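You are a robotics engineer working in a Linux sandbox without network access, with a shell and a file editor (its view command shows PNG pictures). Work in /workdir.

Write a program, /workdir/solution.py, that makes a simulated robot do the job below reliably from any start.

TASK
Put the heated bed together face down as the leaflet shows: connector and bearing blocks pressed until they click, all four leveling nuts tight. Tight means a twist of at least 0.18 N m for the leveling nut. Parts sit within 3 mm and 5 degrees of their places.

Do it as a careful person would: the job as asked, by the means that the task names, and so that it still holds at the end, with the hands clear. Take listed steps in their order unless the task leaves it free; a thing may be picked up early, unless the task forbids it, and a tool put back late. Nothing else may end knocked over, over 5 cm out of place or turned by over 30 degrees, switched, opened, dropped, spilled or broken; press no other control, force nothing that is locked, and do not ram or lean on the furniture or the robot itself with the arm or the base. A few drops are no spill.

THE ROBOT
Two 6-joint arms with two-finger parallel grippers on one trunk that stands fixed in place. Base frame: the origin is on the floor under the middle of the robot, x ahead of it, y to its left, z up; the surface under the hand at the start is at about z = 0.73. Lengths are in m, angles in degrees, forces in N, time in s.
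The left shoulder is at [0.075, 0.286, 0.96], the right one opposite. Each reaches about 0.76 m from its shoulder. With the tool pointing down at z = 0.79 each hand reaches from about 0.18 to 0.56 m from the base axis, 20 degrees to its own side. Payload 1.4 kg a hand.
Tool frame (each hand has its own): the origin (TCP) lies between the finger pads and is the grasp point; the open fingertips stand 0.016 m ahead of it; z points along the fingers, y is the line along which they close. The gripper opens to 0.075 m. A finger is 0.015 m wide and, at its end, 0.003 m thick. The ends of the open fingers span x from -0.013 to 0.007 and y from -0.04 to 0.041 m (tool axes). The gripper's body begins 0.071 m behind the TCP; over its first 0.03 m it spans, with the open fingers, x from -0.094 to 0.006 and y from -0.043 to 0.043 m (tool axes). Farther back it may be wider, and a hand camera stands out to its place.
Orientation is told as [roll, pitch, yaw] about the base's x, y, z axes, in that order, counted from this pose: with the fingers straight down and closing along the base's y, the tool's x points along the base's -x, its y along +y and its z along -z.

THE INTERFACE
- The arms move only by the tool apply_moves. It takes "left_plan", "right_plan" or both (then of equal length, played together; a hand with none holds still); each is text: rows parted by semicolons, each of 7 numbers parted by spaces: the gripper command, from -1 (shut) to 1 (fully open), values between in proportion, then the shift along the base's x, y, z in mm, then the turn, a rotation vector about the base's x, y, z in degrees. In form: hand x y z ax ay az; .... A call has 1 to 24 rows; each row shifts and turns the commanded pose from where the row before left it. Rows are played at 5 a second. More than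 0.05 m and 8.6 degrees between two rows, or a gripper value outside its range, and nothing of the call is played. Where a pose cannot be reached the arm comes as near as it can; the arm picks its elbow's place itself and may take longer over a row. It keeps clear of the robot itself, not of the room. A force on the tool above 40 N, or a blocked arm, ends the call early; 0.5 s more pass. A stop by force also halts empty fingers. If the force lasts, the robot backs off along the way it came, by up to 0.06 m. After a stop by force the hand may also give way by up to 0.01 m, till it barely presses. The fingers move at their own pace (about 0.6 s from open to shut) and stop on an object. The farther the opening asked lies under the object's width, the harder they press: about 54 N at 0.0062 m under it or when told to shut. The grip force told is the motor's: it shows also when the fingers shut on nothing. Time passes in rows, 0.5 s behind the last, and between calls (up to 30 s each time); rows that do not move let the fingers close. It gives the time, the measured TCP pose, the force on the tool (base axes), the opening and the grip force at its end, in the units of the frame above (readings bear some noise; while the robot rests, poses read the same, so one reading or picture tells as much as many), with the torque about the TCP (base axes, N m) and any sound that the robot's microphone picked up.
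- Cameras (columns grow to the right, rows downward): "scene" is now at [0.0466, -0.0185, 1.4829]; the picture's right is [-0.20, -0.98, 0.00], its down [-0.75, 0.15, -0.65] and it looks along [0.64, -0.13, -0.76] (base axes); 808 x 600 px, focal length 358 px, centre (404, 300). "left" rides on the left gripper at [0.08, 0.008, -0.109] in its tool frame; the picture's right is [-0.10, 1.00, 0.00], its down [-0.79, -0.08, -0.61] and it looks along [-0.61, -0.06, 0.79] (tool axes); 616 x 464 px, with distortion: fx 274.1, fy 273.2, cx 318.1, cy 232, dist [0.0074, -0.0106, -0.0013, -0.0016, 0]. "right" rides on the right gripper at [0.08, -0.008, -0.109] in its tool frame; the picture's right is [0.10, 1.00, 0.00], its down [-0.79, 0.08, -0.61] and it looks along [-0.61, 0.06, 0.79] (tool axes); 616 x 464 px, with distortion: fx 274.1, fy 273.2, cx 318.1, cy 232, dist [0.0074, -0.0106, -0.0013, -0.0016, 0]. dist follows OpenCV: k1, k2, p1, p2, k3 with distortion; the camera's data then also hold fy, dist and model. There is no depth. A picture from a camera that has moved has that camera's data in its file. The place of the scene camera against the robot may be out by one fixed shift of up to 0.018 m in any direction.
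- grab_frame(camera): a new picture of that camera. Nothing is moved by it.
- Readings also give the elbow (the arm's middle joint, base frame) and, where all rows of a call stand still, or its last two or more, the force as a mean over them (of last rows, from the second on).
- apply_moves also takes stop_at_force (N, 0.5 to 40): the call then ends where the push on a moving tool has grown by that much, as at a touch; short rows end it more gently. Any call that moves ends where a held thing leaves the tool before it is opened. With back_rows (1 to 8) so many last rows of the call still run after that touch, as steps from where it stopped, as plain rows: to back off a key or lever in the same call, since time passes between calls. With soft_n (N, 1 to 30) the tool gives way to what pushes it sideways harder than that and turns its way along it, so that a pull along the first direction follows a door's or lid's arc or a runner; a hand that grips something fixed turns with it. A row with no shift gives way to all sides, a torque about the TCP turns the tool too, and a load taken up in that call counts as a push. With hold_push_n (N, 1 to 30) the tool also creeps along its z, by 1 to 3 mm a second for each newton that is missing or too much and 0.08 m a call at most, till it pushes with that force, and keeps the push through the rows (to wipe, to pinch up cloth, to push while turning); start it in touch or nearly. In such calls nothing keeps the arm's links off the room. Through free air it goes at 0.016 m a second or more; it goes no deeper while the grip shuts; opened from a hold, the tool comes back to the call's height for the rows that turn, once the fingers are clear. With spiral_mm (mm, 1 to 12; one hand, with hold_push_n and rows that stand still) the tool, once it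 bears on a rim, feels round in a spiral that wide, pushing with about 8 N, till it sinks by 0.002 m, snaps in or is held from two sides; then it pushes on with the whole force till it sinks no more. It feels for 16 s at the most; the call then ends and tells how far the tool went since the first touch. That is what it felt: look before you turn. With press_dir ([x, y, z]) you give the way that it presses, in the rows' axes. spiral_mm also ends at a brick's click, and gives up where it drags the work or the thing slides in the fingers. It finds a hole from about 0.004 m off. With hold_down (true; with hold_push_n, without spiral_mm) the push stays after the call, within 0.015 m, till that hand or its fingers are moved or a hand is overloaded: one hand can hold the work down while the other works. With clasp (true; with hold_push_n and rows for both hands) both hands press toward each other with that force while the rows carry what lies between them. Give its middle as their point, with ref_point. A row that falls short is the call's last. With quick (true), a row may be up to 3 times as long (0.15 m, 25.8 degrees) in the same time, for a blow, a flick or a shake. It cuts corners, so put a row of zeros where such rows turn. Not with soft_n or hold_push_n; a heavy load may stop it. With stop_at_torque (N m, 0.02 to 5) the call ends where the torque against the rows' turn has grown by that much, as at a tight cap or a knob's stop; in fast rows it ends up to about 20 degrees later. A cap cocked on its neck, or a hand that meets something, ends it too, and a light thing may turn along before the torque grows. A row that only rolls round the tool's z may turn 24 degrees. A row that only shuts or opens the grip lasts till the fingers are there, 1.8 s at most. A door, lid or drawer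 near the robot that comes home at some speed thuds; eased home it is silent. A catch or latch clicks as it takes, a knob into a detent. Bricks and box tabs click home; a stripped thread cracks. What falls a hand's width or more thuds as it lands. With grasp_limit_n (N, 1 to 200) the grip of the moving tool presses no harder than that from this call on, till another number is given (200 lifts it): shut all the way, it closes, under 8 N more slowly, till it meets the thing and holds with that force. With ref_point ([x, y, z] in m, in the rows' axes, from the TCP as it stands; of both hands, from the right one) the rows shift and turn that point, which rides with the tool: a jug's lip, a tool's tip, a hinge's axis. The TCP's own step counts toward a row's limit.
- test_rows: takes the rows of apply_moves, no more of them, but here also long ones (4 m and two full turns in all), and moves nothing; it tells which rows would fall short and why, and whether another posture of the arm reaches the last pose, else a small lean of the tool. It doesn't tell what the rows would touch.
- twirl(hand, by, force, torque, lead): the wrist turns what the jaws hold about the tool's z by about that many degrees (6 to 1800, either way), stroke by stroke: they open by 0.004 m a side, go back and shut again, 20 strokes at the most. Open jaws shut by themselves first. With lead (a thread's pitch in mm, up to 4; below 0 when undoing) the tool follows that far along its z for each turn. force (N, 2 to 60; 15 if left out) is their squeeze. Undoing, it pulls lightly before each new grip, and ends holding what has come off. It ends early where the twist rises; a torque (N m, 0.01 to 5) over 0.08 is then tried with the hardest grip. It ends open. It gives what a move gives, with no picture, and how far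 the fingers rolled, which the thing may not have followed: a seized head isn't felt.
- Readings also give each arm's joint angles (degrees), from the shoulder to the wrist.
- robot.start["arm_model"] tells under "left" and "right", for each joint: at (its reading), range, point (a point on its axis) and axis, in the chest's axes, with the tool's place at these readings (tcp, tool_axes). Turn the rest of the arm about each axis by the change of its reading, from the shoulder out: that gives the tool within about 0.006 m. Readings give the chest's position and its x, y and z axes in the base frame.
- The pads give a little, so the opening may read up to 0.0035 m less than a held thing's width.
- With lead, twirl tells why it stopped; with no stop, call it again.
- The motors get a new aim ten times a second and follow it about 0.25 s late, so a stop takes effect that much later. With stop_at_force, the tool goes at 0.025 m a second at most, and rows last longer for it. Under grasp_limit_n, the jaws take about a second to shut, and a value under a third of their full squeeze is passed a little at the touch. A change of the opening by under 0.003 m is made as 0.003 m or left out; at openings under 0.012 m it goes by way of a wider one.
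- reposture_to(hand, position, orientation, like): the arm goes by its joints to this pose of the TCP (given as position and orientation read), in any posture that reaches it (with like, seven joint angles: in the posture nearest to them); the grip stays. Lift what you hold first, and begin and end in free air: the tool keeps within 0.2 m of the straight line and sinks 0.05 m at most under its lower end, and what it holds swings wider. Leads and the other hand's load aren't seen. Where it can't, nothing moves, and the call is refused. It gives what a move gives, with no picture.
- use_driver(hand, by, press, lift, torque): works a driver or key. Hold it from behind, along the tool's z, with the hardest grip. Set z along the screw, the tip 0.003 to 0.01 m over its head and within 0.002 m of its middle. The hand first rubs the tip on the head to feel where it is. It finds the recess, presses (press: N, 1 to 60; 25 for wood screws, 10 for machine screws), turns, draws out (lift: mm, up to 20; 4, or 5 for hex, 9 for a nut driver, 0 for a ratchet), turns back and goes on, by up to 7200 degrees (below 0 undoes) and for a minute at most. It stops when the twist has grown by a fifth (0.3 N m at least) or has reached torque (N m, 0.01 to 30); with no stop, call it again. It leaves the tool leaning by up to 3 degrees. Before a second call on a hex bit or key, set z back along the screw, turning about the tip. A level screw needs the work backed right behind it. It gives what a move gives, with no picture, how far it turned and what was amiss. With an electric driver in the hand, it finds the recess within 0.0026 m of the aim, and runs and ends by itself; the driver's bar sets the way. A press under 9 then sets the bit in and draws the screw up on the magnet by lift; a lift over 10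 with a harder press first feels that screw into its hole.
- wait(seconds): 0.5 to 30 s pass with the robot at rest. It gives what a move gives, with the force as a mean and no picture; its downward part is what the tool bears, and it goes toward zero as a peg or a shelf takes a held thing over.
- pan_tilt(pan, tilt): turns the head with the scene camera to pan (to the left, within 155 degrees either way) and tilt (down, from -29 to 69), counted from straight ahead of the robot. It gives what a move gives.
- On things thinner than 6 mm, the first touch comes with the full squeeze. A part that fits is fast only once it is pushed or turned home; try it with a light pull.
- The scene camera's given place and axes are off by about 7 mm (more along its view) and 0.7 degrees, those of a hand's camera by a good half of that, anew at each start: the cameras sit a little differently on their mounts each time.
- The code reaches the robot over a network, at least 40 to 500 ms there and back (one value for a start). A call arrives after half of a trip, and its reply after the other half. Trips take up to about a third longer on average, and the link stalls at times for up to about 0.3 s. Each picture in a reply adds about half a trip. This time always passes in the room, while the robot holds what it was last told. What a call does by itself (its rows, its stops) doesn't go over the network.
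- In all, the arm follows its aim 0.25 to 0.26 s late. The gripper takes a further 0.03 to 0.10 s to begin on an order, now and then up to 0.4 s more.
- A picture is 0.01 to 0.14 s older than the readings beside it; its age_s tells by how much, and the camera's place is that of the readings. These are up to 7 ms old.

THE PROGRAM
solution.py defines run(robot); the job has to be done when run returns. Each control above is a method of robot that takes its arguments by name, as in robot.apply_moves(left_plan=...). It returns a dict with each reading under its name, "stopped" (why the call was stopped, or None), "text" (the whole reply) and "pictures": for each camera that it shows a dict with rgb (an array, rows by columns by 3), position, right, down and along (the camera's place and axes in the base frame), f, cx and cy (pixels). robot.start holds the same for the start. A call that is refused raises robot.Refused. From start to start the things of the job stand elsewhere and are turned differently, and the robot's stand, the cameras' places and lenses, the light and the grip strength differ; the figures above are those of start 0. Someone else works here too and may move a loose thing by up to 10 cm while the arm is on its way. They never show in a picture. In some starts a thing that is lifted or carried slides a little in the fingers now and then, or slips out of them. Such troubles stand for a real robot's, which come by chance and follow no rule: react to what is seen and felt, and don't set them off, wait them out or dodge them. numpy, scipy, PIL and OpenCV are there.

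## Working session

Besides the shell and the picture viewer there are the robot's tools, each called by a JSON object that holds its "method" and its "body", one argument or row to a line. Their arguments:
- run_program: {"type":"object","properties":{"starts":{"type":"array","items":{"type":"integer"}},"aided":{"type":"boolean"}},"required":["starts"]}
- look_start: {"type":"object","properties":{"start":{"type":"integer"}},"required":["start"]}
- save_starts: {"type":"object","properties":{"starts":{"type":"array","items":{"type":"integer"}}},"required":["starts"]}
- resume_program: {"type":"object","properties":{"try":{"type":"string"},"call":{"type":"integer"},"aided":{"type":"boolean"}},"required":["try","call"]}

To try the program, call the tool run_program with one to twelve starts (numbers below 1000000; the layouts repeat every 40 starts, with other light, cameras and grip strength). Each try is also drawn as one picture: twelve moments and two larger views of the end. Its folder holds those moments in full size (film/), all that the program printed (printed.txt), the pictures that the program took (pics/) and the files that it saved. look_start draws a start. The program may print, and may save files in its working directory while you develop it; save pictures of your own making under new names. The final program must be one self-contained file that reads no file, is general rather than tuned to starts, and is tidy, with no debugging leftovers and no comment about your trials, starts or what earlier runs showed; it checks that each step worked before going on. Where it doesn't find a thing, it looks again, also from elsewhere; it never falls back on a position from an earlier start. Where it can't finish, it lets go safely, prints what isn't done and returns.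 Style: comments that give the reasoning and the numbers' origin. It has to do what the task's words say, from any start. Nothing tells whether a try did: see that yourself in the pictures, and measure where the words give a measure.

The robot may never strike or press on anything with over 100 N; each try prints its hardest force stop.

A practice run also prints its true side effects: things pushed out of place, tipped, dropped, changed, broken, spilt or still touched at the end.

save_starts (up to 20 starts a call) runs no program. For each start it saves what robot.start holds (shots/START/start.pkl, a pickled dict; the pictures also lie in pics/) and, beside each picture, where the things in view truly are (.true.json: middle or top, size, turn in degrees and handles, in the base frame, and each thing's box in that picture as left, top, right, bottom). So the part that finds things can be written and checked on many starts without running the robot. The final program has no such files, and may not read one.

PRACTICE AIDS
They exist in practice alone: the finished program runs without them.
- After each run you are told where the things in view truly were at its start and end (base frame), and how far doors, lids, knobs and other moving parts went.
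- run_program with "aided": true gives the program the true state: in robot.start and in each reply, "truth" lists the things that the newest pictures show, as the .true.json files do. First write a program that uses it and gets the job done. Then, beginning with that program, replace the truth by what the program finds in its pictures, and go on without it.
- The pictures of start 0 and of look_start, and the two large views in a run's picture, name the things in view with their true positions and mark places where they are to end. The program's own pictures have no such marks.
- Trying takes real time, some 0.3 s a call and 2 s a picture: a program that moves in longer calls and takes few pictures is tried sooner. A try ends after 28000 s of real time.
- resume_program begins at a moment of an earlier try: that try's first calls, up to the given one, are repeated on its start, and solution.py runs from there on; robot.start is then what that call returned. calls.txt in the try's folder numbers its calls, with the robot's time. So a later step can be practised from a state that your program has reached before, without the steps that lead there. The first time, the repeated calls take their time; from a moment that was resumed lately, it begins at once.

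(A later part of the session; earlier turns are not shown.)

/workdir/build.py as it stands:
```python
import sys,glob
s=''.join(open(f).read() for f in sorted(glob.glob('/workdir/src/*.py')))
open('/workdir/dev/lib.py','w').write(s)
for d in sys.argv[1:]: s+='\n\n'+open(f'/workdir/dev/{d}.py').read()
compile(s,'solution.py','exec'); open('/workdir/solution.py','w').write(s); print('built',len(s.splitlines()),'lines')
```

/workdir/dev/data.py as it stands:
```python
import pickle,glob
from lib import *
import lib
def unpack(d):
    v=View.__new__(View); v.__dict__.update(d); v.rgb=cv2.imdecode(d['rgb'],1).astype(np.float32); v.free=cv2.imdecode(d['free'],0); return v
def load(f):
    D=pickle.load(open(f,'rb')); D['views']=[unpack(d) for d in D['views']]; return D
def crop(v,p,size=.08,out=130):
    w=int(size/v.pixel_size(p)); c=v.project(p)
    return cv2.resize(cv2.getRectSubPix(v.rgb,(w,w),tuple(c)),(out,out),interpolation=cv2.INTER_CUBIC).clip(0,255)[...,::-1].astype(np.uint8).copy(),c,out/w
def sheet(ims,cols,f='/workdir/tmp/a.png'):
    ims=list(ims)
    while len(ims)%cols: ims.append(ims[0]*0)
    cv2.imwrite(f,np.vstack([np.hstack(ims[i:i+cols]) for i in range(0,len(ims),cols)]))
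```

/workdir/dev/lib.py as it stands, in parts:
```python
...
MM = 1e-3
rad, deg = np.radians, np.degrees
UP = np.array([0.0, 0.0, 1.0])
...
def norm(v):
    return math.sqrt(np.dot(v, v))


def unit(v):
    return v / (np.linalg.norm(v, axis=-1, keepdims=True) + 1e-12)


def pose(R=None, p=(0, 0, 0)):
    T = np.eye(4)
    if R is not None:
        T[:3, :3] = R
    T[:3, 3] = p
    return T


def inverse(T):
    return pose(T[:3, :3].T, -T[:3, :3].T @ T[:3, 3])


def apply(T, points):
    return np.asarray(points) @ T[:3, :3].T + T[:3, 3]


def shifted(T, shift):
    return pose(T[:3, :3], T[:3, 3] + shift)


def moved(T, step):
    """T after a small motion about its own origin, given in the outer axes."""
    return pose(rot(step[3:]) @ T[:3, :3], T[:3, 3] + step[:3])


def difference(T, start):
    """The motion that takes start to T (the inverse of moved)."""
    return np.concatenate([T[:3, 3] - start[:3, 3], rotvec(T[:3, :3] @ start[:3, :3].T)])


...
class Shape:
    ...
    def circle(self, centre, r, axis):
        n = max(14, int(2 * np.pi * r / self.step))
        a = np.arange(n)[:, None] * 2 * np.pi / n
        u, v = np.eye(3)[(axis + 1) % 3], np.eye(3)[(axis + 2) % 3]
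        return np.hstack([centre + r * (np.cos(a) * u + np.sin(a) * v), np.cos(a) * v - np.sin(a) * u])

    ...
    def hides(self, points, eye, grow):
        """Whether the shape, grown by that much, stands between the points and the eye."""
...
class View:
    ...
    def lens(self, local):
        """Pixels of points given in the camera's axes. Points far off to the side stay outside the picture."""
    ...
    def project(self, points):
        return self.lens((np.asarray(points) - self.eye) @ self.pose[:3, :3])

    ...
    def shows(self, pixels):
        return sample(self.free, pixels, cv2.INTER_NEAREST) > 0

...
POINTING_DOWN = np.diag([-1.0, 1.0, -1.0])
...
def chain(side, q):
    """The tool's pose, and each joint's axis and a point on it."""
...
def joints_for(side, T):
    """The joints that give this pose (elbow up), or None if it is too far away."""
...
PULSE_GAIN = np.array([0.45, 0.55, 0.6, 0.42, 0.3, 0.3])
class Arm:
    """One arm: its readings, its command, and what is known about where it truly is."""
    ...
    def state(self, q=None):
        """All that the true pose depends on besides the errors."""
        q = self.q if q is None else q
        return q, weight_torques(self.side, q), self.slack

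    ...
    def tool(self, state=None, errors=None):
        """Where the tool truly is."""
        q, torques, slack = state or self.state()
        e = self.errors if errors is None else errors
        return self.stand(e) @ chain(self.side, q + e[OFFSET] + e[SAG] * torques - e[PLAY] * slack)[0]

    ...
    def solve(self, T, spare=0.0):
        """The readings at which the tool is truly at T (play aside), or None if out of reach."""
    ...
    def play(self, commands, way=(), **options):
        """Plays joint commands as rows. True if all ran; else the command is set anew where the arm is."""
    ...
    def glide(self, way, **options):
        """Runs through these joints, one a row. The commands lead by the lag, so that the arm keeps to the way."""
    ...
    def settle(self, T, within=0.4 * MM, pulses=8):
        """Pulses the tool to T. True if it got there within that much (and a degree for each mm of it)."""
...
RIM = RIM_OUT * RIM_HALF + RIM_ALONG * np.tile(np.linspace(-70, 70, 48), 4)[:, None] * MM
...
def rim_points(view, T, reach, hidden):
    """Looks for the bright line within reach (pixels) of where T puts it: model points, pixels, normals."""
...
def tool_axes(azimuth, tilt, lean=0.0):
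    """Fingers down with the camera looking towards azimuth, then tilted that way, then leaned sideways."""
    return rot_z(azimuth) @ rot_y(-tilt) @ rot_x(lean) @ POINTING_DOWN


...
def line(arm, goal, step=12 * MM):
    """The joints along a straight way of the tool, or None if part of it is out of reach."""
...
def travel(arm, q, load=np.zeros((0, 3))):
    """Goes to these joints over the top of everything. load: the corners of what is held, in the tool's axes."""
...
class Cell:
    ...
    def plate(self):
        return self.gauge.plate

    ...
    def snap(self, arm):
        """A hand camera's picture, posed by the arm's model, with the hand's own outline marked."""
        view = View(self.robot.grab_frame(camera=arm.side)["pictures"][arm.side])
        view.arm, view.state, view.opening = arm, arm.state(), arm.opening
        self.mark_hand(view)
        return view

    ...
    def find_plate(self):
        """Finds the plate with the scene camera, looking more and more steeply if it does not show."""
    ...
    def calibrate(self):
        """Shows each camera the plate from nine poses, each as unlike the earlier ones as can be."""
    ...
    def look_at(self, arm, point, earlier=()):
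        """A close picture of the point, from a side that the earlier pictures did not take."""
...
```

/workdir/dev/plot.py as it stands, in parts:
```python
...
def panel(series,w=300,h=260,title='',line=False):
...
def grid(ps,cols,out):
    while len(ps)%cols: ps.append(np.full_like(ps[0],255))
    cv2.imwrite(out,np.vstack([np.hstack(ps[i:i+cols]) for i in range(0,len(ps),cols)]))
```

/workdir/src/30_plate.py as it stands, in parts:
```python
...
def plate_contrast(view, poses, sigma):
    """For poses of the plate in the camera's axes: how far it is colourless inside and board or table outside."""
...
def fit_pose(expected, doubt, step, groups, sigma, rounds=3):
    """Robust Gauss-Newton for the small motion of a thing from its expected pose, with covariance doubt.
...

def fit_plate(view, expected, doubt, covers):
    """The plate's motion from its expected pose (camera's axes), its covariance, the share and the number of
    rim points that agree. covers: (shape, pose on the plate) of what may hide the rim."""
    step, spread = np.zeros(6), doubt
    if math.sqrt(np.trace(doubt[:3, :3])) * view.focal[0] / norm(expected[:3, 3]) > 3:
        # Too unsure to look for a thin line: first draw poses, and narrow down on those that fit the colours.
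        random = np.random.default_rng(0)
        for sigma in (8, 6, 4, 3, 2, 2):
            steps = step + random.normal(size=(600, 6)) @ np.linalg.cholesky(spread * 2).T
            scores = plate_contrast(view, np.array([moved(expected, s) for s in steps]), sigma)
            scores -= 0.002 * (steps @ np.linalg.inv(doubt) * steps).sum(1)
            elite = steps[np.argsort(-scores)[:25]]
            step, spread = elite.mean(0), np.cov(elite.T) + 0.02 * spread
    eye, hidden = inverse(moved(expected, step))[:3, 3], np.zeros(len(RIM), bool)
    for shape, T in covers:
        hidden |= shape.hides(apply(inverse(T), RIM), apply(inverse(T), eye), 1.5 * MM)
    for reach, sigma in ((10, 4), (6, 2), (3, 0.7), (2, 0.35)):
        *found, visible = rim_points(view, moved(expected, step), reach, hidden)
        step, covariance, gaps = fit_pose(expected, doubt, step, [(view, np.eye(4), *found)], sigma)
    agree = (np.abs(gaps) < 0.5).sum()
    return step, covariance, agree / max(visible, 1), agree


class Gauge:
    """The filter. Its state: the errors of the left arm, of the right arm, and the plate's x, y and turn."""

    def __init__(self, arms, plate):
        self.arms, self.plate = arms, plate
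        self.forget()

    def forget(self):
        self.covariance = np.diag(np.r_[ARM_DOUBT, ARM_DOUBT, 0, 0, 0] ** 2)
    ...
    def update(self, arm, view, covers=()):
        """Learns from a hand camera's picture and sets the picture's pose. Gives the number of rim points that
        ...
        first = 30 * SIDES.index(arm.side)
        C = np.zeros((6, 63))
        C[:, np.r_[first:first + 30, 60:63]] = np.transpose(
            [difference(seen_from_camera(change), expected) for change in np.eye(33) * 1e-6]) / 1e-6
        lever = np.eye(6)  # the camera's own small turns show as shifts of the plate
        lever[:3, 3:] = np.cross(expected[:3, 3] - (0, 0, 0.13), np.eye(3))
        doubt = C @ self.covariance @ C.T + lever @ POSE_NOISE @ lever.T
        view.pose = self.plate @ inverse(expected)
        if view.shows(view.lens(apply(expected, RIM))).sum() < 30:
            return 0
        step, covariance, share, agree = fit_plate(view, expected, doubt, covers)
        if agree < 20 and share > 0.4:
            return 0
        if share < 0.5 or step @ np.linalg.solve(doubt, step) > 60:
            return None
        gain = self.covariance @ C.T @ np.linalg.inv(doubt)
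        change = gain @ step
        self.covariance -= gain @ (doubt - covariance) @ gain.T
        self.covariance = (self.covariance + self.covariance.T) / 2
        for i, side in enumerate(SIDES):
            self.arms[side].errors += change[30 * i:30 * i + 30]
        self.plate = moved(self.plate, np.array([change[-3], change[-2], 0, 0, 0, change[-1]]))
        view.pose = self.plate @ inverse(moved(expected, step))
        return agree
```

View /workdir/tmp/a.png

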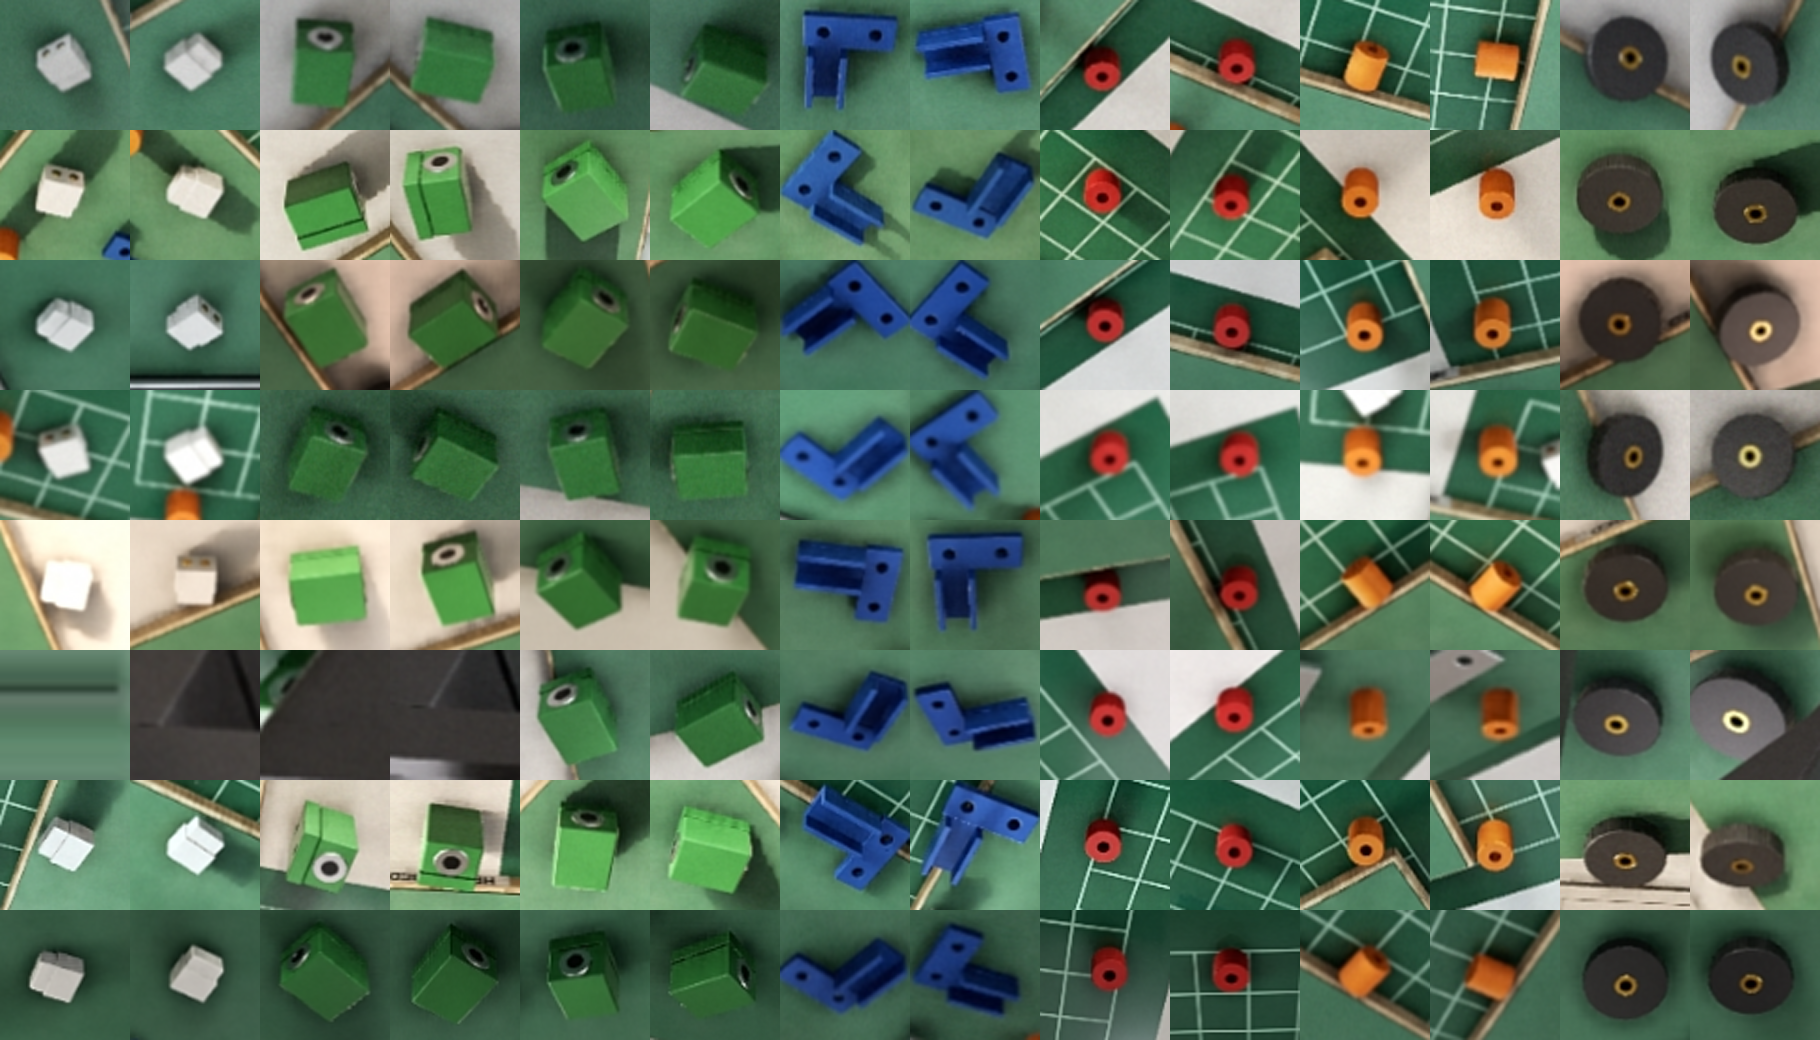

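```bash
cd /workdir; cat > tmp/t4.py <<'EOF'
import sys; sys.path.insert(0,'dev')
from data import *
np.set_printoptions(precision=2,suppress=True,linewidth=200)
D=load('runs/009_start24/data.pkl')
for v in D['views']:
    if isinstance(v.tag,int):
        p=apply(D['W'],D['truth'][v.tag]['centre']); u=v.project(p)
        if abs(u[1]-222)>25 or abs(u[0]-318)>30: print(v.arm,v.tag,u,deg(v.state[0]),v.tool[:3,3])
ims=[]
for st in (0,24,27):
  D=load(f'runs/009_start{st}/data.pkl'); res=open(f'runs/009_start{st}/res.txt').read().split('\n'); cal=[v for v in D['views'] if v.tag=='cal']
  R=res[0].split()[len(cal):]+res[1].split(); k=0
  for v,r in zip(D['views'][1:],R):
    if r.startswith('None') and k<4:
        k+=1; im=v.rgb[...,::-1].astype(np.uint8).copy(); im[v.free==0]//=2
        E=inverse(v.pose)@D['plate']; X,px,n,vis=rim_points(v,E,3,np.zeros(192,bool))
        for u in v.project(apply(D['plate'],RIM)): cv2.circle(im,tuple(u.round().astype(int)),1,(0,0,255),-1)
        for u in px: cv2.circle(im,tuple(u.round().astype(int)),1,(0,255,255),-1)
        cv2.putText(im,f'{st} {v.tag} {len(X)}/{vis}',(10,450),0,.7,(255,255,255)); ims.append(cv2.resize(im,None,fx=.75,fy=.75,interpolation=cv2.INTER_AREA))
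sheet(ims,4)
EOF
python3 tmp/t4.py; grep -n "stopped\|short" runs/009_start24/calls.txt | head -5; sed -n 60,64p runs/009_start24/calls.txt | cut -c1-200
```

```text
right 10 [265.12 252.65] [ -4.7   26.15 108.93  43.95  -2.39  61.41] [ 0.39 -0.38  0.83]
right 10 [178.23 221.72] [ -9.99  15.84 124.86  34.17  -3.09 114.  ] [ 0.38 -0.41  0.83]
right 12 [283.29 343.34] [ -8.61  15.06 125.5   34.31  -3.28 115.1 ] [ 0.38 -0.4   0.83]
right 12 [278.89 348.34] [-10.29  15.1  125.47  34.28  -3.38 116.7 ] [ 0.38 -0.41  0.83]
right 8 [ 99.68 329.89] [-10.27  15.11 125.47  34.27  -3.56 117.09] [ 0.38 -0.41  0.83]
right 8 [160.28 339.08] [ -2.14  18.18 120.64  38.14  -5.52  95.36] [ 0.39 -0.37  0.83]
right 5 [-31.92 334.81] [ -8.45  15.63 125.49  34.7   -5.53 117.01] [ 0.38 -0.4   0.83]
right 5 [158.45 314.15] [  8.38  20.34 116.5   36.5    0.21  68.79] [ 0.4  -0.29  0.83]
right 7 [-13.59 325.75] [ -4.17  10.83 131.7   35.11  -0.89 115.51] [ 0.35 -0.37  0.82]
right 7 [162.77 332.86] [ 19.21  20.4  120.16  34.88  -0.5   57.72] [ 0.37 -0.24  0.82]
right 6 [-120.8   208.34] [  2.69  -0.53 147.49  29.73  -0.7  114.79] [ 0.3  -0.33  0.81]
right 6 [183.64 285.44] [ 32.8   29.39 116.6   11.8   -4.69  20.17] [ 0.41 -0.12  0.78]
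60 114.3 s grab_frame
61 116.3 s apply_moves
62 117.5 s apply_moves
63 117.5 s grab_frame
64 118.4 s apply_moves
```

View /workdir/tmp/a.png

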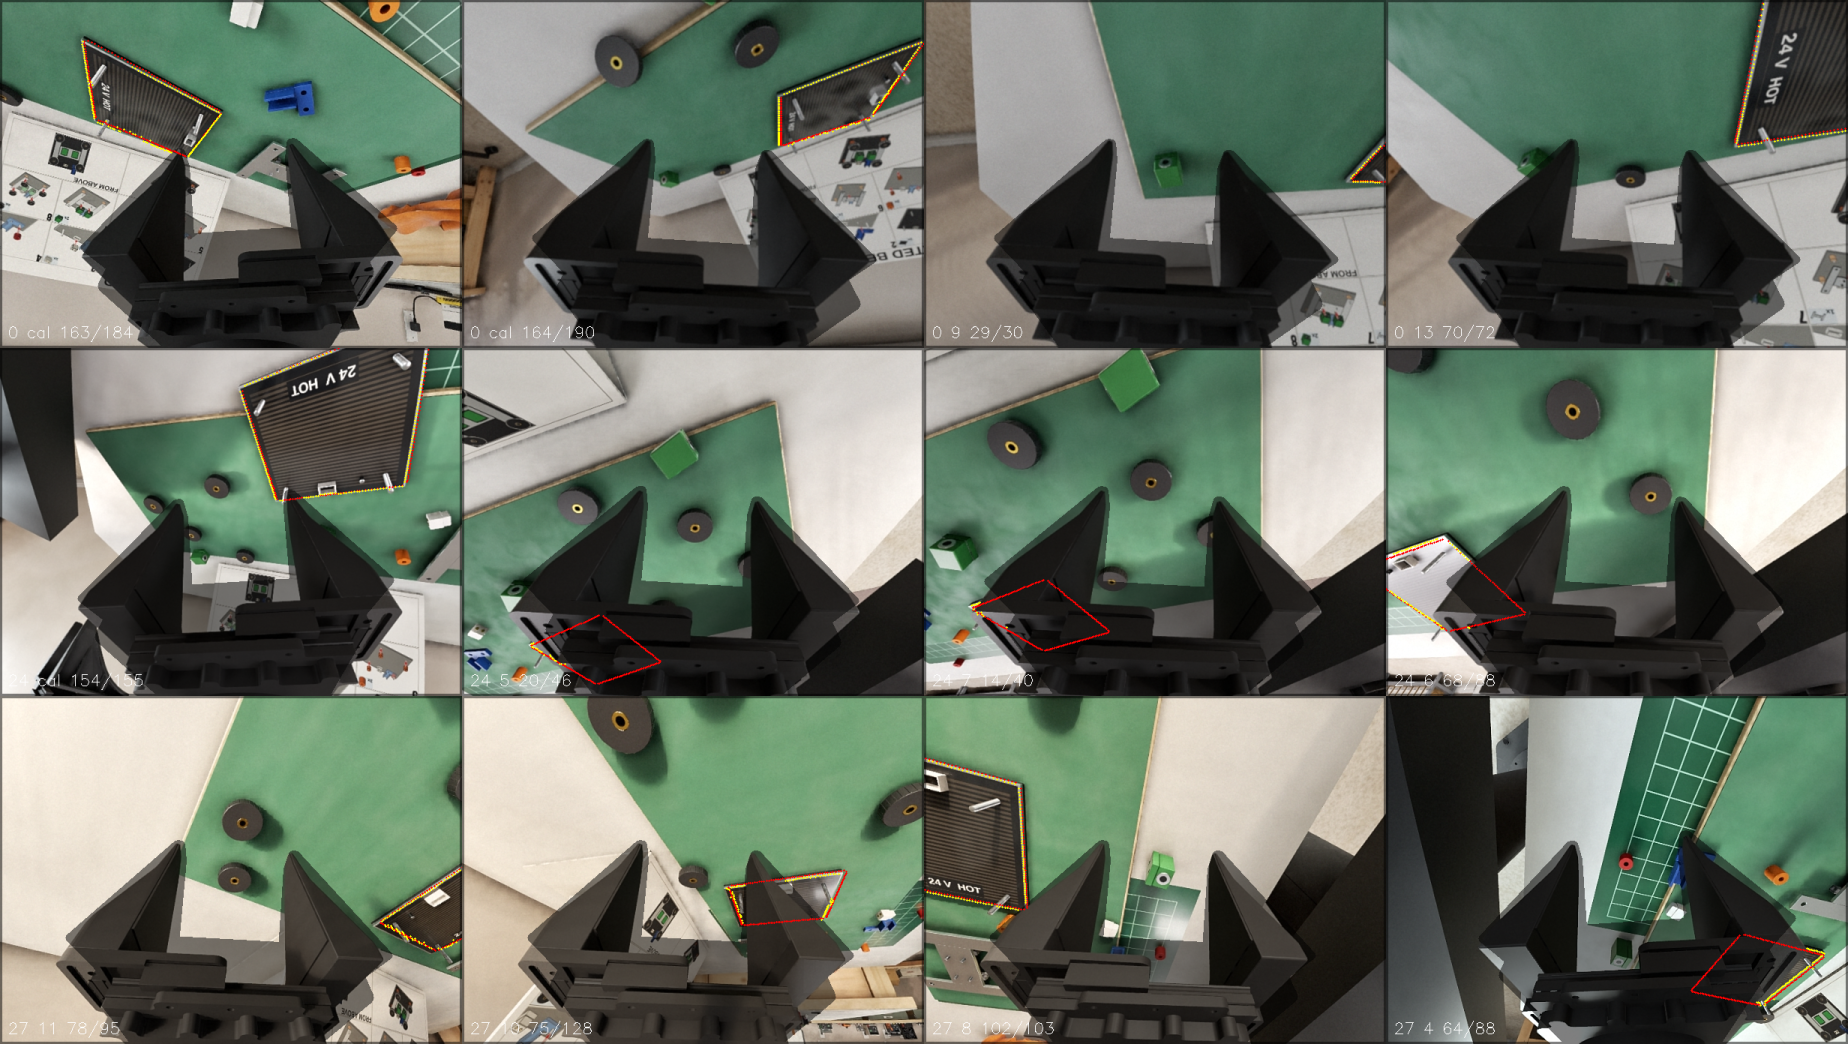

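```bash
cd /workdir; python3 - <<'EOF'
p='src/30_plate.py'; s=open(p).read()
old=s[s.index("def fit_plate("):s.index("class Gauge:")]
new='''def draw_plate(view, expected, doubt):
    """Where the plate is too uncertain to look for a thin line: draws poses, and narrows down on those that
    fit the colours. Gives the plate's motion from its expected pose."""
    random, step, spread = np.random.default_rng(0), np.zeros(6), doubt
    for sigma in (8, 6, 4, 3, 2, 2):
        steps = step + random.normal(size=(600, 6)) @ np.linalg.cholesky(spread * 2).T
        scores = plate_contrast(view, np.array([moved(expected, s) for s in steps]), sigma)
        scores -= 0.002 * (steps @ np.linalg.inv(doubt) * steps).sum(1)
        elite = steps[np.argsort(-scores)[:25]]
        step, spread = elite.mean(0), np.cov(elite.T) + 0.02 * spread
    return step


def rim_hidden(T, covers):
    """The rim points that the camera sees at under 15 degrees (they glare) or behind one of the covers,
    which are (shape, pose on the plate). T: the plate in the camera's axes."""
    eye = inverse(T)[:3, 3]
    hidden = unit(eye - RIM)[:, 2] < math.sin(rad(15))
    for shape, place in covers:
        hidden |= shape.hides(apply(inverse(place), RIM), apply(inverse(place), eye), 1.5 * MM)
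    return hidden


def fit_plate(view, expected, doubt, covers, step, widest):
    """Fits the rim, beginning at that motion from its expected pose (camera's axes). Gives the motion, its
    covariance, and the share and number of the visible rim points that agree."""
    hidden = rim_hidden(moved(expected, step), covers)
    for reach, sigma in ((widest, 0.4 * widest), (0.6 * widest, 0.2 * widest), (3, 0.7), (2, 0.35)):
        *found, visible = rim_points(view, moved(expected, step), reach, hidden)
        step, covariance, gaps = fit_pose(expected, doubt, step, [(view, np.eye(4), *found)], sigma)
    agree = (np.abs(gaps) < 0.5).sum()
    return step, covariance, agree / max(visible, 1), agree


'''
s=s.replace(old,new)
old=s[s.index("        if view.shows(view.lens(apply(expected, RIM))).sum() < 30:"):s.index("        gain = self.covariance")]
new='''        if (view.shows(view.lens(apply(expected, RIM))) & ~rim_hidden(expected, covers)).sum() < 30:
            return 0
        blur = math.sqrt(np.trace(doubt[:3, :3])) * view.focal[0] / norm(expected[:3, 3])  # in pixels
        fits = [fit_plate(view, expected, doubt, covers, np.zeros(6), np.clip(3 * blur, 4, 10))]
        if blur > 3 and (fits[0][2] < 0.8 or fits[0][3] < 100):
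            fits.append(fit_plate(view, expected, doubt, covers, draw_plate(view, expected, doubt), 10))
        step, covariance, share, agree = max(fits, key=lambda fit: fit[3])
        if share < 0.5 or agree < 15 or step @ np.linalg.solve(doubt, step) > 60:
            return None
'''
s=s.replace(old,new); open(p,'w').write(s)
EOF
cat > dev/expA.py <<'EOF'
import pickle,time,os
def run(robot):
    np.set_printoptions(precision=2,suppress=True,linewidth=200)
    c=Cell(robot); F=open('log.txt','w'); P=lambda *a:print(*a,file=F,flush=True)
    note=Arm.note
    def n2(s,r,way=()):
        note(s,r,way); t=[l for l in r['text'].split('\n') if not l.startswith(('left','right','time','chest','head'))]
        if t or r['stopped']: P('TEXT',t,r['stopped'],deg(s.q),deg(joints_for(s.side,s.command)),[k for k in r if not k.startswith(('left','right'))])
    Arm.note=n2
    c.find_plate(); c.calibrate(); a=c.arms['right']
    if os.getcwd().endswith('24'):
        for p in ([.407,-.412,.754],[.358,-.351,.748],[.27,-.332,.748]):
            E=[]
            for k in range(2): E.append(c.look_at(a,np.array(p),E)); P(deg(a.q-joints_for(a.side,a.command)))
        return
    T=pose(tool_axes(rad(30),rad(12)),c.plate[:3,3]+(-.0,-.03,.085)); q0=a.solve(T); travel(a,q0)
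    def sweep(tag):
        E=[]
        for s in (1,-1,1,-1):
            a.play([q0+s*rad(4)*t*np.array([1,-1,1,-1,1,1]) for t in (.3,.6,1,1,1,.6,.3,0,0,0)]); E.append(a.q-q0)
        P(tag,'centre',deg(np.mean(E,0)),'lag',deg(E[0]-E[1])/2)
    sweep('start')
    Tn=chain('right',q0)[0]; Re=Tn[:3,:3]@POINTING_DOWN
    from scipy.spatial.transform import Rotation
    for k in range(2):
        robot.apply_moves(right_plan='1 15 -10 20 3 0 0')
        r=robot.reposture_to(hand='right',position=list(Tn[:3,3]),orientation=list(Rotation.from_matrix(Re).as_euler('xyz',degrees=True))); a.note(r); a.command=Tn; P('repost',deg(a.q-q0),r['time']); sweep('after')
    r=robot.reposture_to(hand='right',position=list(Tn[:3,3]),orientation=list(Rotation.from_matrix(Re).as_euler('xyz',degrees=True))); a.note(r); a.command=Tn; P('repost same',deg(a.q-q0),r['time']); sweep('after')
    rng=np.random.default_rng(0); L=[]; pul=Arm.pulse
    def p2(s,step):
        q=s.q; f=s.floor.copy(); r=pul(s,step); L.append((step,s.q-q,f,s.slack,s.q)); return r
    Arm.pulse=p2; V=[]
    for k in range(16):
        G=moved(T,np.r_[rng.normal(size=3)*(.002,.002,.003),rng.normal(size=3)*rad(.5)]*(1 if k%2==0 else .3))
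        if k%4==0: a.glide(line(a,shifted(G,UP*.03))); a.glide(line(a,G))
        e0=difference(G,a.tool()); n=len(L); ok=a.settle(G,.3*MM); e=difference(G,a.tool())
        v=c.snap(a); c0=v.pose.copy(); g=c.gauge.update(a,v); d=apply(v.pose,[0,0,.13])-apply(c0,[0,0,.13])
        P(k,ok,len(L)-n,'from',e0[:3]*1e3,'to',e[:3]*1e3,deg(e[3:]),'cam',g,d*1e3,a.slack)
    P(deg(a.floor)); P(a.reply['time']); pickle.dump(L,open('pulses.pkl','wb'))
EOF
python3 build.py expA
```

```text
built 948 lines
```

{"method": "run_program", "body": {
  "starts": [24,28],
  "aided": true
}}

```text
start 24: the program ran to its end; ended at 108 s after 57 calls; force stops 0; side effects: none; picture: runs/010_start24/film.png
truly, at the start (base frame, m): heated bed plate middle [0.397, -0.06, 0.76], turned -124.0 degrees; strain relief middle [0.57, 0.044, 0.748], turned 34.0 degrees; tall bed spacer middle [0.731, 0.066, 0.751], turned 107.0 degrees; tall bed spacer middle [0.508, 0.061, 0.751], turned -163.0 degrees; short bed spacer middle [0.521, 0.231, 0.736], turned 4.0 degrees; tall bed spacer middle [0.617, -0.105, 0.751], turned 166.0 degrees; bed carriage middle [0.684, -0.026, 0.756], turned -135.0 degrees; heater connector middle [0.573, -0.04, 0.748], turned -20.0 degrees; linear bearing block middle [0.513, -0.164, 0.754], turned 18.0 degrees; linear bearing block middle [0.407, -0.412, 0.754], turned -30.0 degrees; leveling nut middle [0.472, -0.322, 0.748], turned -59.0 degrees; leveling nut middle [0.358, -0.351, 0.748], turned 82.0 degrees; leveling nut middle [0.338, -0.205, 0.748], turned -135.0 degrees; leveling nut middle [0.27, -0.332, 0.748], turned 158.0 degrees; green work board middle [0.488, -0.134, 0.74], turned -135.0 degrees; heated bed leaflet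 middle [0.68, -0.358, 0.863], turned -137.0 degrees
truly, at the end (base frame, m): heated bed plate middle [0.397, -0.06, 0.76], turned -124.0 degrees; strain relief middle [0.57, 0.044, 0.748], turned 34.0 degrees; tall bed spacer middle [0.731, 0.066, 0.751], turned 107.0 degrees; tall bed spacer middle [0.508, 0.061, 0.751], turned -163.0 degrees; short bed spacer middle [0.521, 0.231, 0.736], turned 4.0 degrees; tall bed spacer middle [0.617, -0.105, 0.751], turned 166.0 degrees; bed carriage middle [0.684, -0.026, 0.756], turned -135.0 degrees; heater connector middle [0.573, -0.04, 0.748], turned -20.0 degrees; linear bearing block middle [0.513, -0.164, 0.754], turned 18.0 degrees; linear bearing block middle [0.407, -0.412, 0.754], turned -30.0 degrees; leveling nut middle [0.472, -0.322, 0.748], turned -59.0 degrees; leveling nut middle [0.358, -0.351, 0.748], turned 82.0 degrees; leveling nut middle [0.338, -0.205, 0.748], turned -135.0 degrees; leveling nut middle [0.27, -0.332, 0.748], turned 158.0 degrees; green work board middle [0.488, -0.134, 0.74], turned -135.0 degrees

start 28: the program ran to its end; ended at 295 s after 213 calls; force stops 0; side effects: none; picture: runs/010_start28/film.png
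truly, at the start (base frame, m): heated bed plate middle [0.455, 0.0, 0.76], turned -90.0 degrees; strain relief middle [0.394, 0.14, 0.748], turned 113.0 degrees; tall bed spacer middle [0.296, 0.284, 0.751], turned 153.0 degrees; tall bed spacer middle [0.451, 0.105, 0.751], turned -2.0 degrees; short bed spacer middle [0.206, 0.263, 0.736], turned 88.0 degrees; tall bed spacer middle [0.354, 0.254, 0.751], turned 108.0 degrees; bed carriage middle [0.502, 0.215, 0.756], turned -90.0 degrees; heater connector middle [0.368, 0.22, 0.748], turned 38.0 degrees; linear bearing block middle [0.538, -0.137, 0.754], turned -133.0 degrees; linear bearing block middle [0.346, -0.319, 0.754], turned 57.0 degrees; leveling nut middle [0.305, -0.002, 0.748], turned 50.0 degrees; leveling nut middle [0.5, -0.219, 0.748], turned 46.0 degrees; leveling nut middle [0.372, -0.167, 0.748], turned -50.0 degrees; leveling nut middle [0.531, -0.316, 0.748], turned 143.0 degrees; orange cloth middle [0.428, 0.516, 0.748], its own corners [[0.534, 0.539, 0.731], [0.427, 0.546, 0.731], [0.362, 0.446, 0.744], [0.47, 0.571, 0.732]], 25% lying open; green work board middle [0.44, 0.0, 0.74], turned -90.0 degrees
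truly, at the end (base frame, m): heated bed plate middle [0.455, 0.0, 0.76], turned -90.0 degrees; strain relief middle [0.394, 0.14, 0.748], turned 113.0 degrees; tall bed spacer middle [0.296, 0.284, 0.751], turned 153.0 degrees; tall bed spacer middle [0.451, 0.105, 0.751], turned -2.0 degrees; short bed spacer middle [0.206, 0.263, 0.736], turned 88.0 degrees; tall bed spacer middle [0.354, 0.254, 0.751], turned 108.0 degrees; bed carriage middle [0.502, 0.215, 0.756], turned -90.0 degrees; heater connector middle [0.368, 0.22, 0.748], turned 38.0 degrees; linear bearing block middle [0.538, -0.137, 0.754], turned -133.0 degrees; linear bearing block middle [0.346, -0.319, 0.754], turned 57.0 degrees; leveling nut middle [0.305, -0.002, 0.748], turned 50.0 degrees; leveling nut middle [0.5, -0.219, 0.748], turned 46.0 degrees; leveling nut middle [0.372, -0.167, 0.748], turned -50.0 degrees; leveling nut middle [0.531, -0.316, 0.748], turned 143.0 degrees; green work board middle [0.44, 0.0, 0.74], turned -90.0 degrees; heated bed leaflet middle [0.727, -0.036, 0.863], turned -93.0 degrees
```

```bash
cd /workdir; cut -c1-520 runs/010_start24/log.txt | head -12; cut -c1-300 runs/010_start28/log.txt
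```

```text
[ 0.28 -1.05 -0.47 -0.44 -0.42  0.57]
[-0.27  1.13 -0.45  0.5   0.24  0.51]
[-0.58  0.75 -0.23 -0.38 -0.67 -0.58]
[-0.31  1.21 -0.74  0.55  0.56 -0.86]
[-0.51  0.6  -0.33 -0.43  0.69  0.89]
[ 0.49  6.66 -5.02  2.73 -4.04 62.54]
start centre [-0.07  0.2   0.23 -0.04  0.1   0.09] lag [ 0.13 -1.41  0.8  -0.6   0.66  0.61]
repost [-0.28  0.58 -1.28  1.03  1.04  0.94] 100.8
after centre [ 0.02  0.2   0.15 -0.04  0.1   0.1 ] lag [ 0.21 -1.75  1.46 -1.24  0.5   0.6 ]
repost [-0.26  0.49 -1.3   1.21  1.05  0.93] 112.8
after centre [ 0.06  0.23  0.35 -0.1  -0.09 -0.06] lag [ 0.26 -1.41  0.79 -0.54  0.5   0.6 ]
repost same [-0.08  1.61 -0.55  0.66 -0.86 -0.56] 123.9
after centre [ 0.07  0.18  0.18  0.01 -0.07 -0.04] lag [ 0.08 -1.82  1.35 -1.04  0.68  0.71]
0 False 8 from [1.52 1.77 0.95] to [2.05 1.41 0.08] [ 0.17 -0.26  0.08] cam None [-0. -0.  0.] [-1.   -1.   -1.    1.   -0.07 -0.35]
1 False 8 from [ 2.58  2.24 -2.47] to [ 0.93 -0.08  0.4 ] [ 0.07 -0.11  0.02] cam 85 [-0.24  0.6  -0.12] [ 1.   -0.06 -1.    0.89 -0.86  0.37]
2 False 8 from [-4.29 -1.3  -2.84] to [-1.84 -1.16 -2.09] [-0.18  0.33 -0.04] cam 87 [-0.28  0.27 -0.48] [ 0.76  0.33  1.   -1.   -0.34 -0.93]
3 False 8 from [ 3.21 -0.08  1.73] to [ 0.81 -0.86 -0.6 ] [-0.08 -0.01 -0.15] cam None [-0. -0.  0.] [-0.65 -1.    1.    0.97  1.   -0.8 ]
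4 False 8 from [1.46 0.41 1.49] to [0.26 0.53 0.27] [ 0.03 -0.09  0.09] cam 83 [-0.27  0.41 -0.05] [ 0.89  1.   -0.86 -0.88  0.28 -0.34]
5 False 8 from [-2.    0.17  2.36] to [-0.54 -0.56 -0.5 ] [-0.07  0.12 -0.05] cam None [-0. -0.  0.] [-1.    1.   -1.    1.   -0.48 -0.51]
6 False 8 from [-1.25 -0.69  1.99] to [1.23 1.55 1.58] [ 0.17 -0.3   0.1 ] cam 115 [-0.38  0.09 -0.17] [ 0.76  0.97 -1.   -0.06  1.    1.  ]
7 False 8 from [ 3.49  2.27 -0.58] to [-3.25 -3.98 -1.41] [-0.37  0.54 -0.21] cam 85 [-0.04  0.18 -0.15] [ 1.    1.   -1.   -1.   -1.   -0.92]
8 False 8 from [ 0.93  0.14 -0.1 ] to [0.73 0.83 0.79] [ 0.1  -0.17 -0.06] cam None [-0. -0.  0.] [ 1.   -1.    1.   -0.13 -0.11 -0.96]
9 False 8 from [-3.65 -1.57  0.1 ] to [-0.01 -0.28  0.71] [-0.01 -0.03  0.09] cam None [ 0. -0.  0.] [-0.48 -0.87  1.   -1.    0.49 -0.56]
10 False 8 from [-0.11 -2.86  5.54] to [-1.53 -1.19 -2.87] [-0.2   0.27  0.03] cam 113 [-0.31  0.28 -0.12] [ 1.   -1.   -1.    1.   -0.95  0.79]
11 True 4 from [ 0.41  1.91 -7.6 ] to [-0.28 -0.07 -0.01] [-0.05  0.06  0.08] cam None [-0. -0.  0.] [-1.   -1.    1.   -1.    0.8   0.76]
12 False 8 from [1.08 0.08 0.69] to [0.96 0.87 0.18] [ 0.14 -0.27  0.03] cam 120 [-0.38 -0.24 -0.17] [ 1.   -0.99  0.22  1.   -0.29 -0.06]
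13 False 8 from [-0.95  3.37 -5.12] to [ 0.91  0.8  -0.78] [ 0.   -0.02 -0.04] cam None [-0. -0.  0.] [-1.   -1.    1.   -1.    0.64  0.86]
14 True 8 from [-1.68  0.86  0.79] to [ 0.02 -0.05 -0.14] [ 0.05  0.04 -0.08] cam None [ 0. -0.  0.] [-0.67  0.85 -1.   -0.65 -1.   -0.93]
15 False 8 from [ 2.41 -0.37 -2.27] to [0.24 0.6  0.92] [ 0.06 -0.07  0.09] cam 156 [-0.32 -0.22  0.08] [ 0.52  1.   -1.   -0.57 -1.   -0.34]
[[1.07 2.81 1.98 1.04 0.98 0.68]
 [0.82 2.52 1.06 1.06 1.06 0.91]]
295.1
```

```bash
cd /workdir; cat > tmp/t5.py <<'EOF'
import sys,pickle; sys.path.insert(0,'dev')
from lib import *
from plot import *
np.set_printoptions(precision=2,suppress=True,linewidth=200)
L=pickle.load(open('runs/010_start28/pulses.pkl','rb'))
S=np.array([l[0] for l in L]); Dq=np.array([l[1] for l in L]); F=np.array([l[2][(l[0]>0).astype(int),np.arange(6)] for l in L]); A=np.sign(S)*F+S/PULSE_GAIN
grid([panel([(deg(A[:,j]),deg(Dq[:,j]))],w=420,h=330,title=f'j{j+1}') for j in range(6)],3,'tmp/a.png')
for i in range(48,64): print(deg(S[i]),deg(A[i]),deg(Dq[i]))
EOF
python3 tmp/t5.py; ls runs/010_start28/pics | tail -4
```

```text
[-0.04 -1.38  2.07 -1.47  0.35  0.71] [-1.09 -5.26  4.15 -4.28  2.1   3.18] [-0.07 -1.32  1.12 -0.98  0.27  0.63]
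[ 0.27 -0.16  1.09 -0.62  0.11  0.13] [ 1.48 -3.06  2.74 -2.45  1.41  1.32] [ 0.29 -0.11  0.9  -0.6   0.1   0.04]
[-0.27 -0.04  0.17  0.    0.    0.  ] [-1.56 -2.9   1.27  0.    0.    0.  ] [-0.33 -0.04  0.02 -0.01  0.02 -0.03]
[0.31 0.   0.15 0.   0.   0.  ] [1.54 0.   1.38 0.   0.   0.  ] [0.29 0.01 0.74 0.01 0.02 0.06]
[ 0.03  0.   -0.66  0.    0.    0.  ] [ 0.93  0.   -2.92  0.    0.    0.  ] [ 0.11 -0.06 -0.27 -0.03 -0.   -0.  ]
[-0.34  0.11 -0.38  0.    0.    0.  ] [-1.65  2.49 -2.66  0.    0.    0.  ] [-0.42  0.06  0.11 -0.01 -0.    0.01]
[ 0.34  0.05 -0.49  0.1   0.    0.  ] [ 1.5   2.43 -3.1   1.22  0.    0.  ] [ 0.15  0.02 -0.07  0.07 -0.01  0.02]
[ 0.18  0.03 -0.43  0.03  0.    0.  ] [ 1.32  2.42 -3.24  1.09  0.    0.  ] [ 0.07 -0.   -0.02 -0.04  0.01  0.01]
[ 0.07  1.14 -2.    1.33 -0.21 -0.36] [ 1.19  4.56 -6.11  4.35 -1.53 -1.99] [ 0.11  0.89 -1.71  1.11 -0.22 -0.4 ]
[-0.25  1.2  -1.98  1.31 -0.13 -0.12] [-1.39  4.77 -6.15  4.41 -1.24 -1.14] [-0.14  1.33 -1.51  1.16 -0.2  -0.09]
[ 0.   -0.19 -0.48  0.18  0.1   0.  ] [ 0.   -3.17 -3.77  1.78  1.4   0.  ] [-0.03  0.   -1.36  0.35  0.08  0.02]
[-0.09 -0.2   0.96 -0.26  0.    0.  ] [-1.15 -3.37  2.22 -1.61  0.    0.  ] [-0.07 -0.08  0.4  -0.01  0.01 -0.01]
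[ 0.   -0.11  0.56 -0.24  0.    0.  ] [ 0.   -3.31  1.76 -1.84  0.    0.  ] [ 0.    0.   -0.03 -0.12 -0.   -0.  ]
[ 0.   -0.12  0.59 -0.12  0.    0.  ] [ 0.   -3.44  2.12 -1.69  0.    0.  ] [-0.1  -0.23  0.31 -0.18  0.04 -0.  ]
[0.32 0.18 0.27 0.13 0.   0.  ] [1.69 2.87 1.74 1.45 0.   0.  ] [ 0.29  0.11  0.29  0.28 -0.03 -0.  ]
[ 0.02  0.07 -0.09 -0.21  0.    0.  ] [ 1.06  2.73 -2.59 -1.83  0.    0.  ] [ 0.2   0.61 -1.41 -0.11 -0.02  0.  ]
235_right.json
235_right.png
245_right.json
245_right.png
```

View /workdir/tmp/a.png

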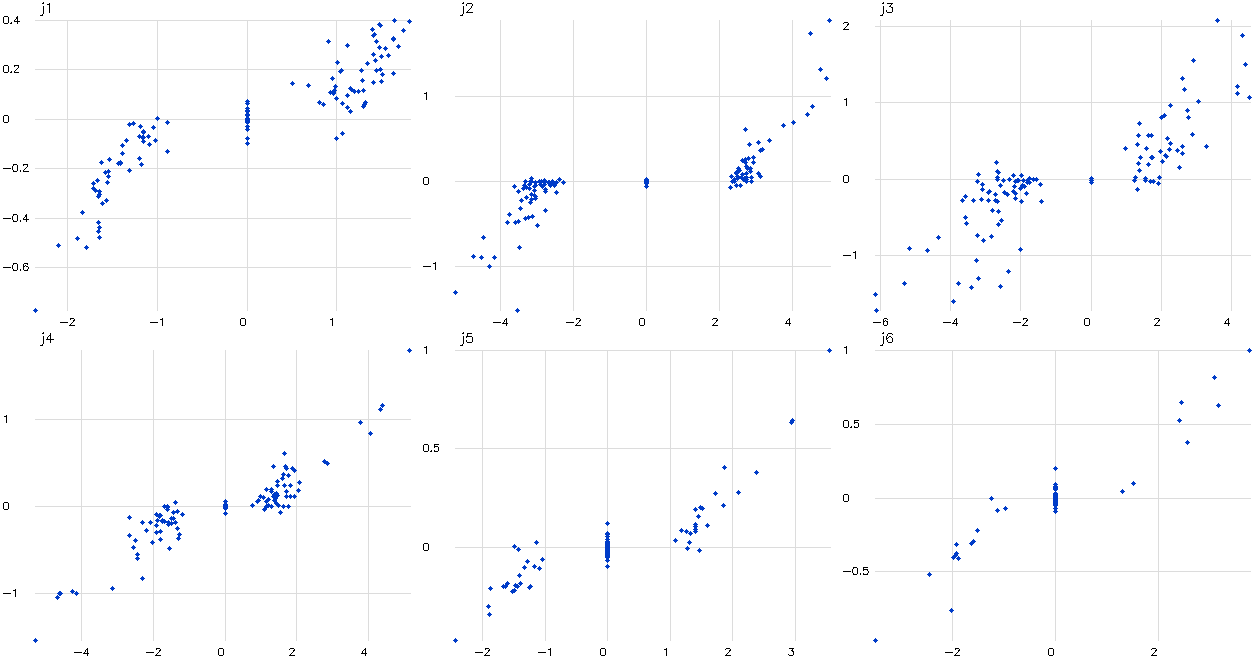

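```bash
cd /workdir; cat > tmp/t6.py <<'EOF'
exec(open('tmp/t5.py').read().split('grid(')[0])
A=deg(A);Dq=deg(Dq); Q=deg(np.array([l[4] for l in L]))
ps=[]
for j in range(5):
    m=(A[:,j]!=0)&(np.abs(Dq[:,j])>.07); m[0]=False; s=np.sign(A[:,j]); prev=np.roll(Dq[:,j],1); prevA=np.roll(A[:,j],1)
    base=np.c_[A[:,j],s,np.ones(len(A))]
    for name,X in (('base',base),('+cross',np.c_[base,np.delete(A,j,1)]),('+hist',np.c_[base,np.sign(prevA),prev,s*np.abs(prev),s*np.sign(prevA)]),('+both',np.c_[base,np.delete(A,j,1),np.sign(prevA),prev])):
        k=np.linalg.lstsq(X[m],Dq[m,j],rcond=None)[0]; print(j+1,name,m.sum(),np.std(Dq[m,j]-X[m]@k).round(3),k)
    k=np.linalg.lstsq(base[m],Dq[m,j],rcond=None)[0]; r=(Dq[:,j]-base@k)*s; r[~m]=np.nan; ps.append(r)
R=np.array(ps).T
C=np.ma.corrcoef(np.ma.masked_invalid(R).T); print(np.array(C))
grid([panel([(Q[A[:,j]>0,j],R[A[:,j]>0,j]),(Q[A[:,j]<0,j],R[A[:,j]<0,j])],w=420,h=300,title=f'j{j+1} resid vs q') for j in range(1,4)],3,'tmp/a.png')
EOF
python3 tmp/t6.py
```

```text
1 base 86 0.086 [ 0.33 -0.23  0.01]
1 +cross 86 0.082 [ 0.33 -0.22  0.02  0.    0.   -0.01 -0.01  0.  ]
1 +hist 86 0.084 [ 0.33 -0.24  0.01 -0.03  0.09  0.09  0.  ]
1 +both 86 0.081 [ 0.29 -0.17  0.01  0.    0.   -0.01 -0.01 -0.   -0.03  0.05]
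2 base 66 0.227 [ 0.51 -1.25  0.08]
2 +cross 66 0.152 [ 0.63 -1.54  0.1   0.01  0.01 -0.08  0.   -0.  ]
2 +hist 66 0.223 [ 0.51 -1.28  0.08  0.04 -0.11 -0.03 -0.  ]
2 +both 66 0.146 [ 0.65 -1.61  0.11 -0.    0.02 -0.09  0.01 -0.    0.01  0.07]
3 base 92 0.36 [ 0.34 -0.3   0.17]
3 +cross 92 0.341 [ 0.38 -0.35  0.19  0.02  0.02  0.05  0.08 -0.07]
3 +hist 92 0.335 [ 0.32 -0.15  0.16 -0.19  0.26 -0.1  -0.01]
3 +both 92 0.319 [ 0.35 -0.22  0.17  0.03  0.02  0.04  0.08 -0.07 -0.14  0.25]
4 base 80 0.154 [ 0.31 -0.29  0.03]
4 +cross 80 0.149 [ 0.31 -0.27  0.03  0.   -0.    0.   -0.03  0.03]
4 +hist 80 0.152 [ 0.31 -0.3   0.03  0.   -0.01  0.05  0.01]
4 +both 80 0.148 [ 0.3  -0.26  0.03 -0.   -0.    0.01 -0.03  0.03  0.01  0.02]
5 base 39 0.057 [ 0.34 -0.33 -0.02]
5 +cross 39 0.049 [ 0.32 -0.31 -0.01 -0.02  0.01  0.01 -0.    0.01]
5 +hist 39 0.056 [ 0.34 -0.34 -0.02  0.    0.04  0.04  0.01]
5 +both 39 0.048 [ 0.32 -0.31 -0.01 -0.02  0.01  0.01 -0.    0.01  0.02 -0.01]
[[ 1.    0.31  0.09 -0.08  0.4 ]
 [ 0.31  1.    0.59  0.31  0.36]
 [ 0.09  0.59  1.    0.46 -0.02]
 [-0.08  0.31  0.46  1.    0.18]
 [ 0.4   0.36 -0.02  0.18  1.  ]]
```

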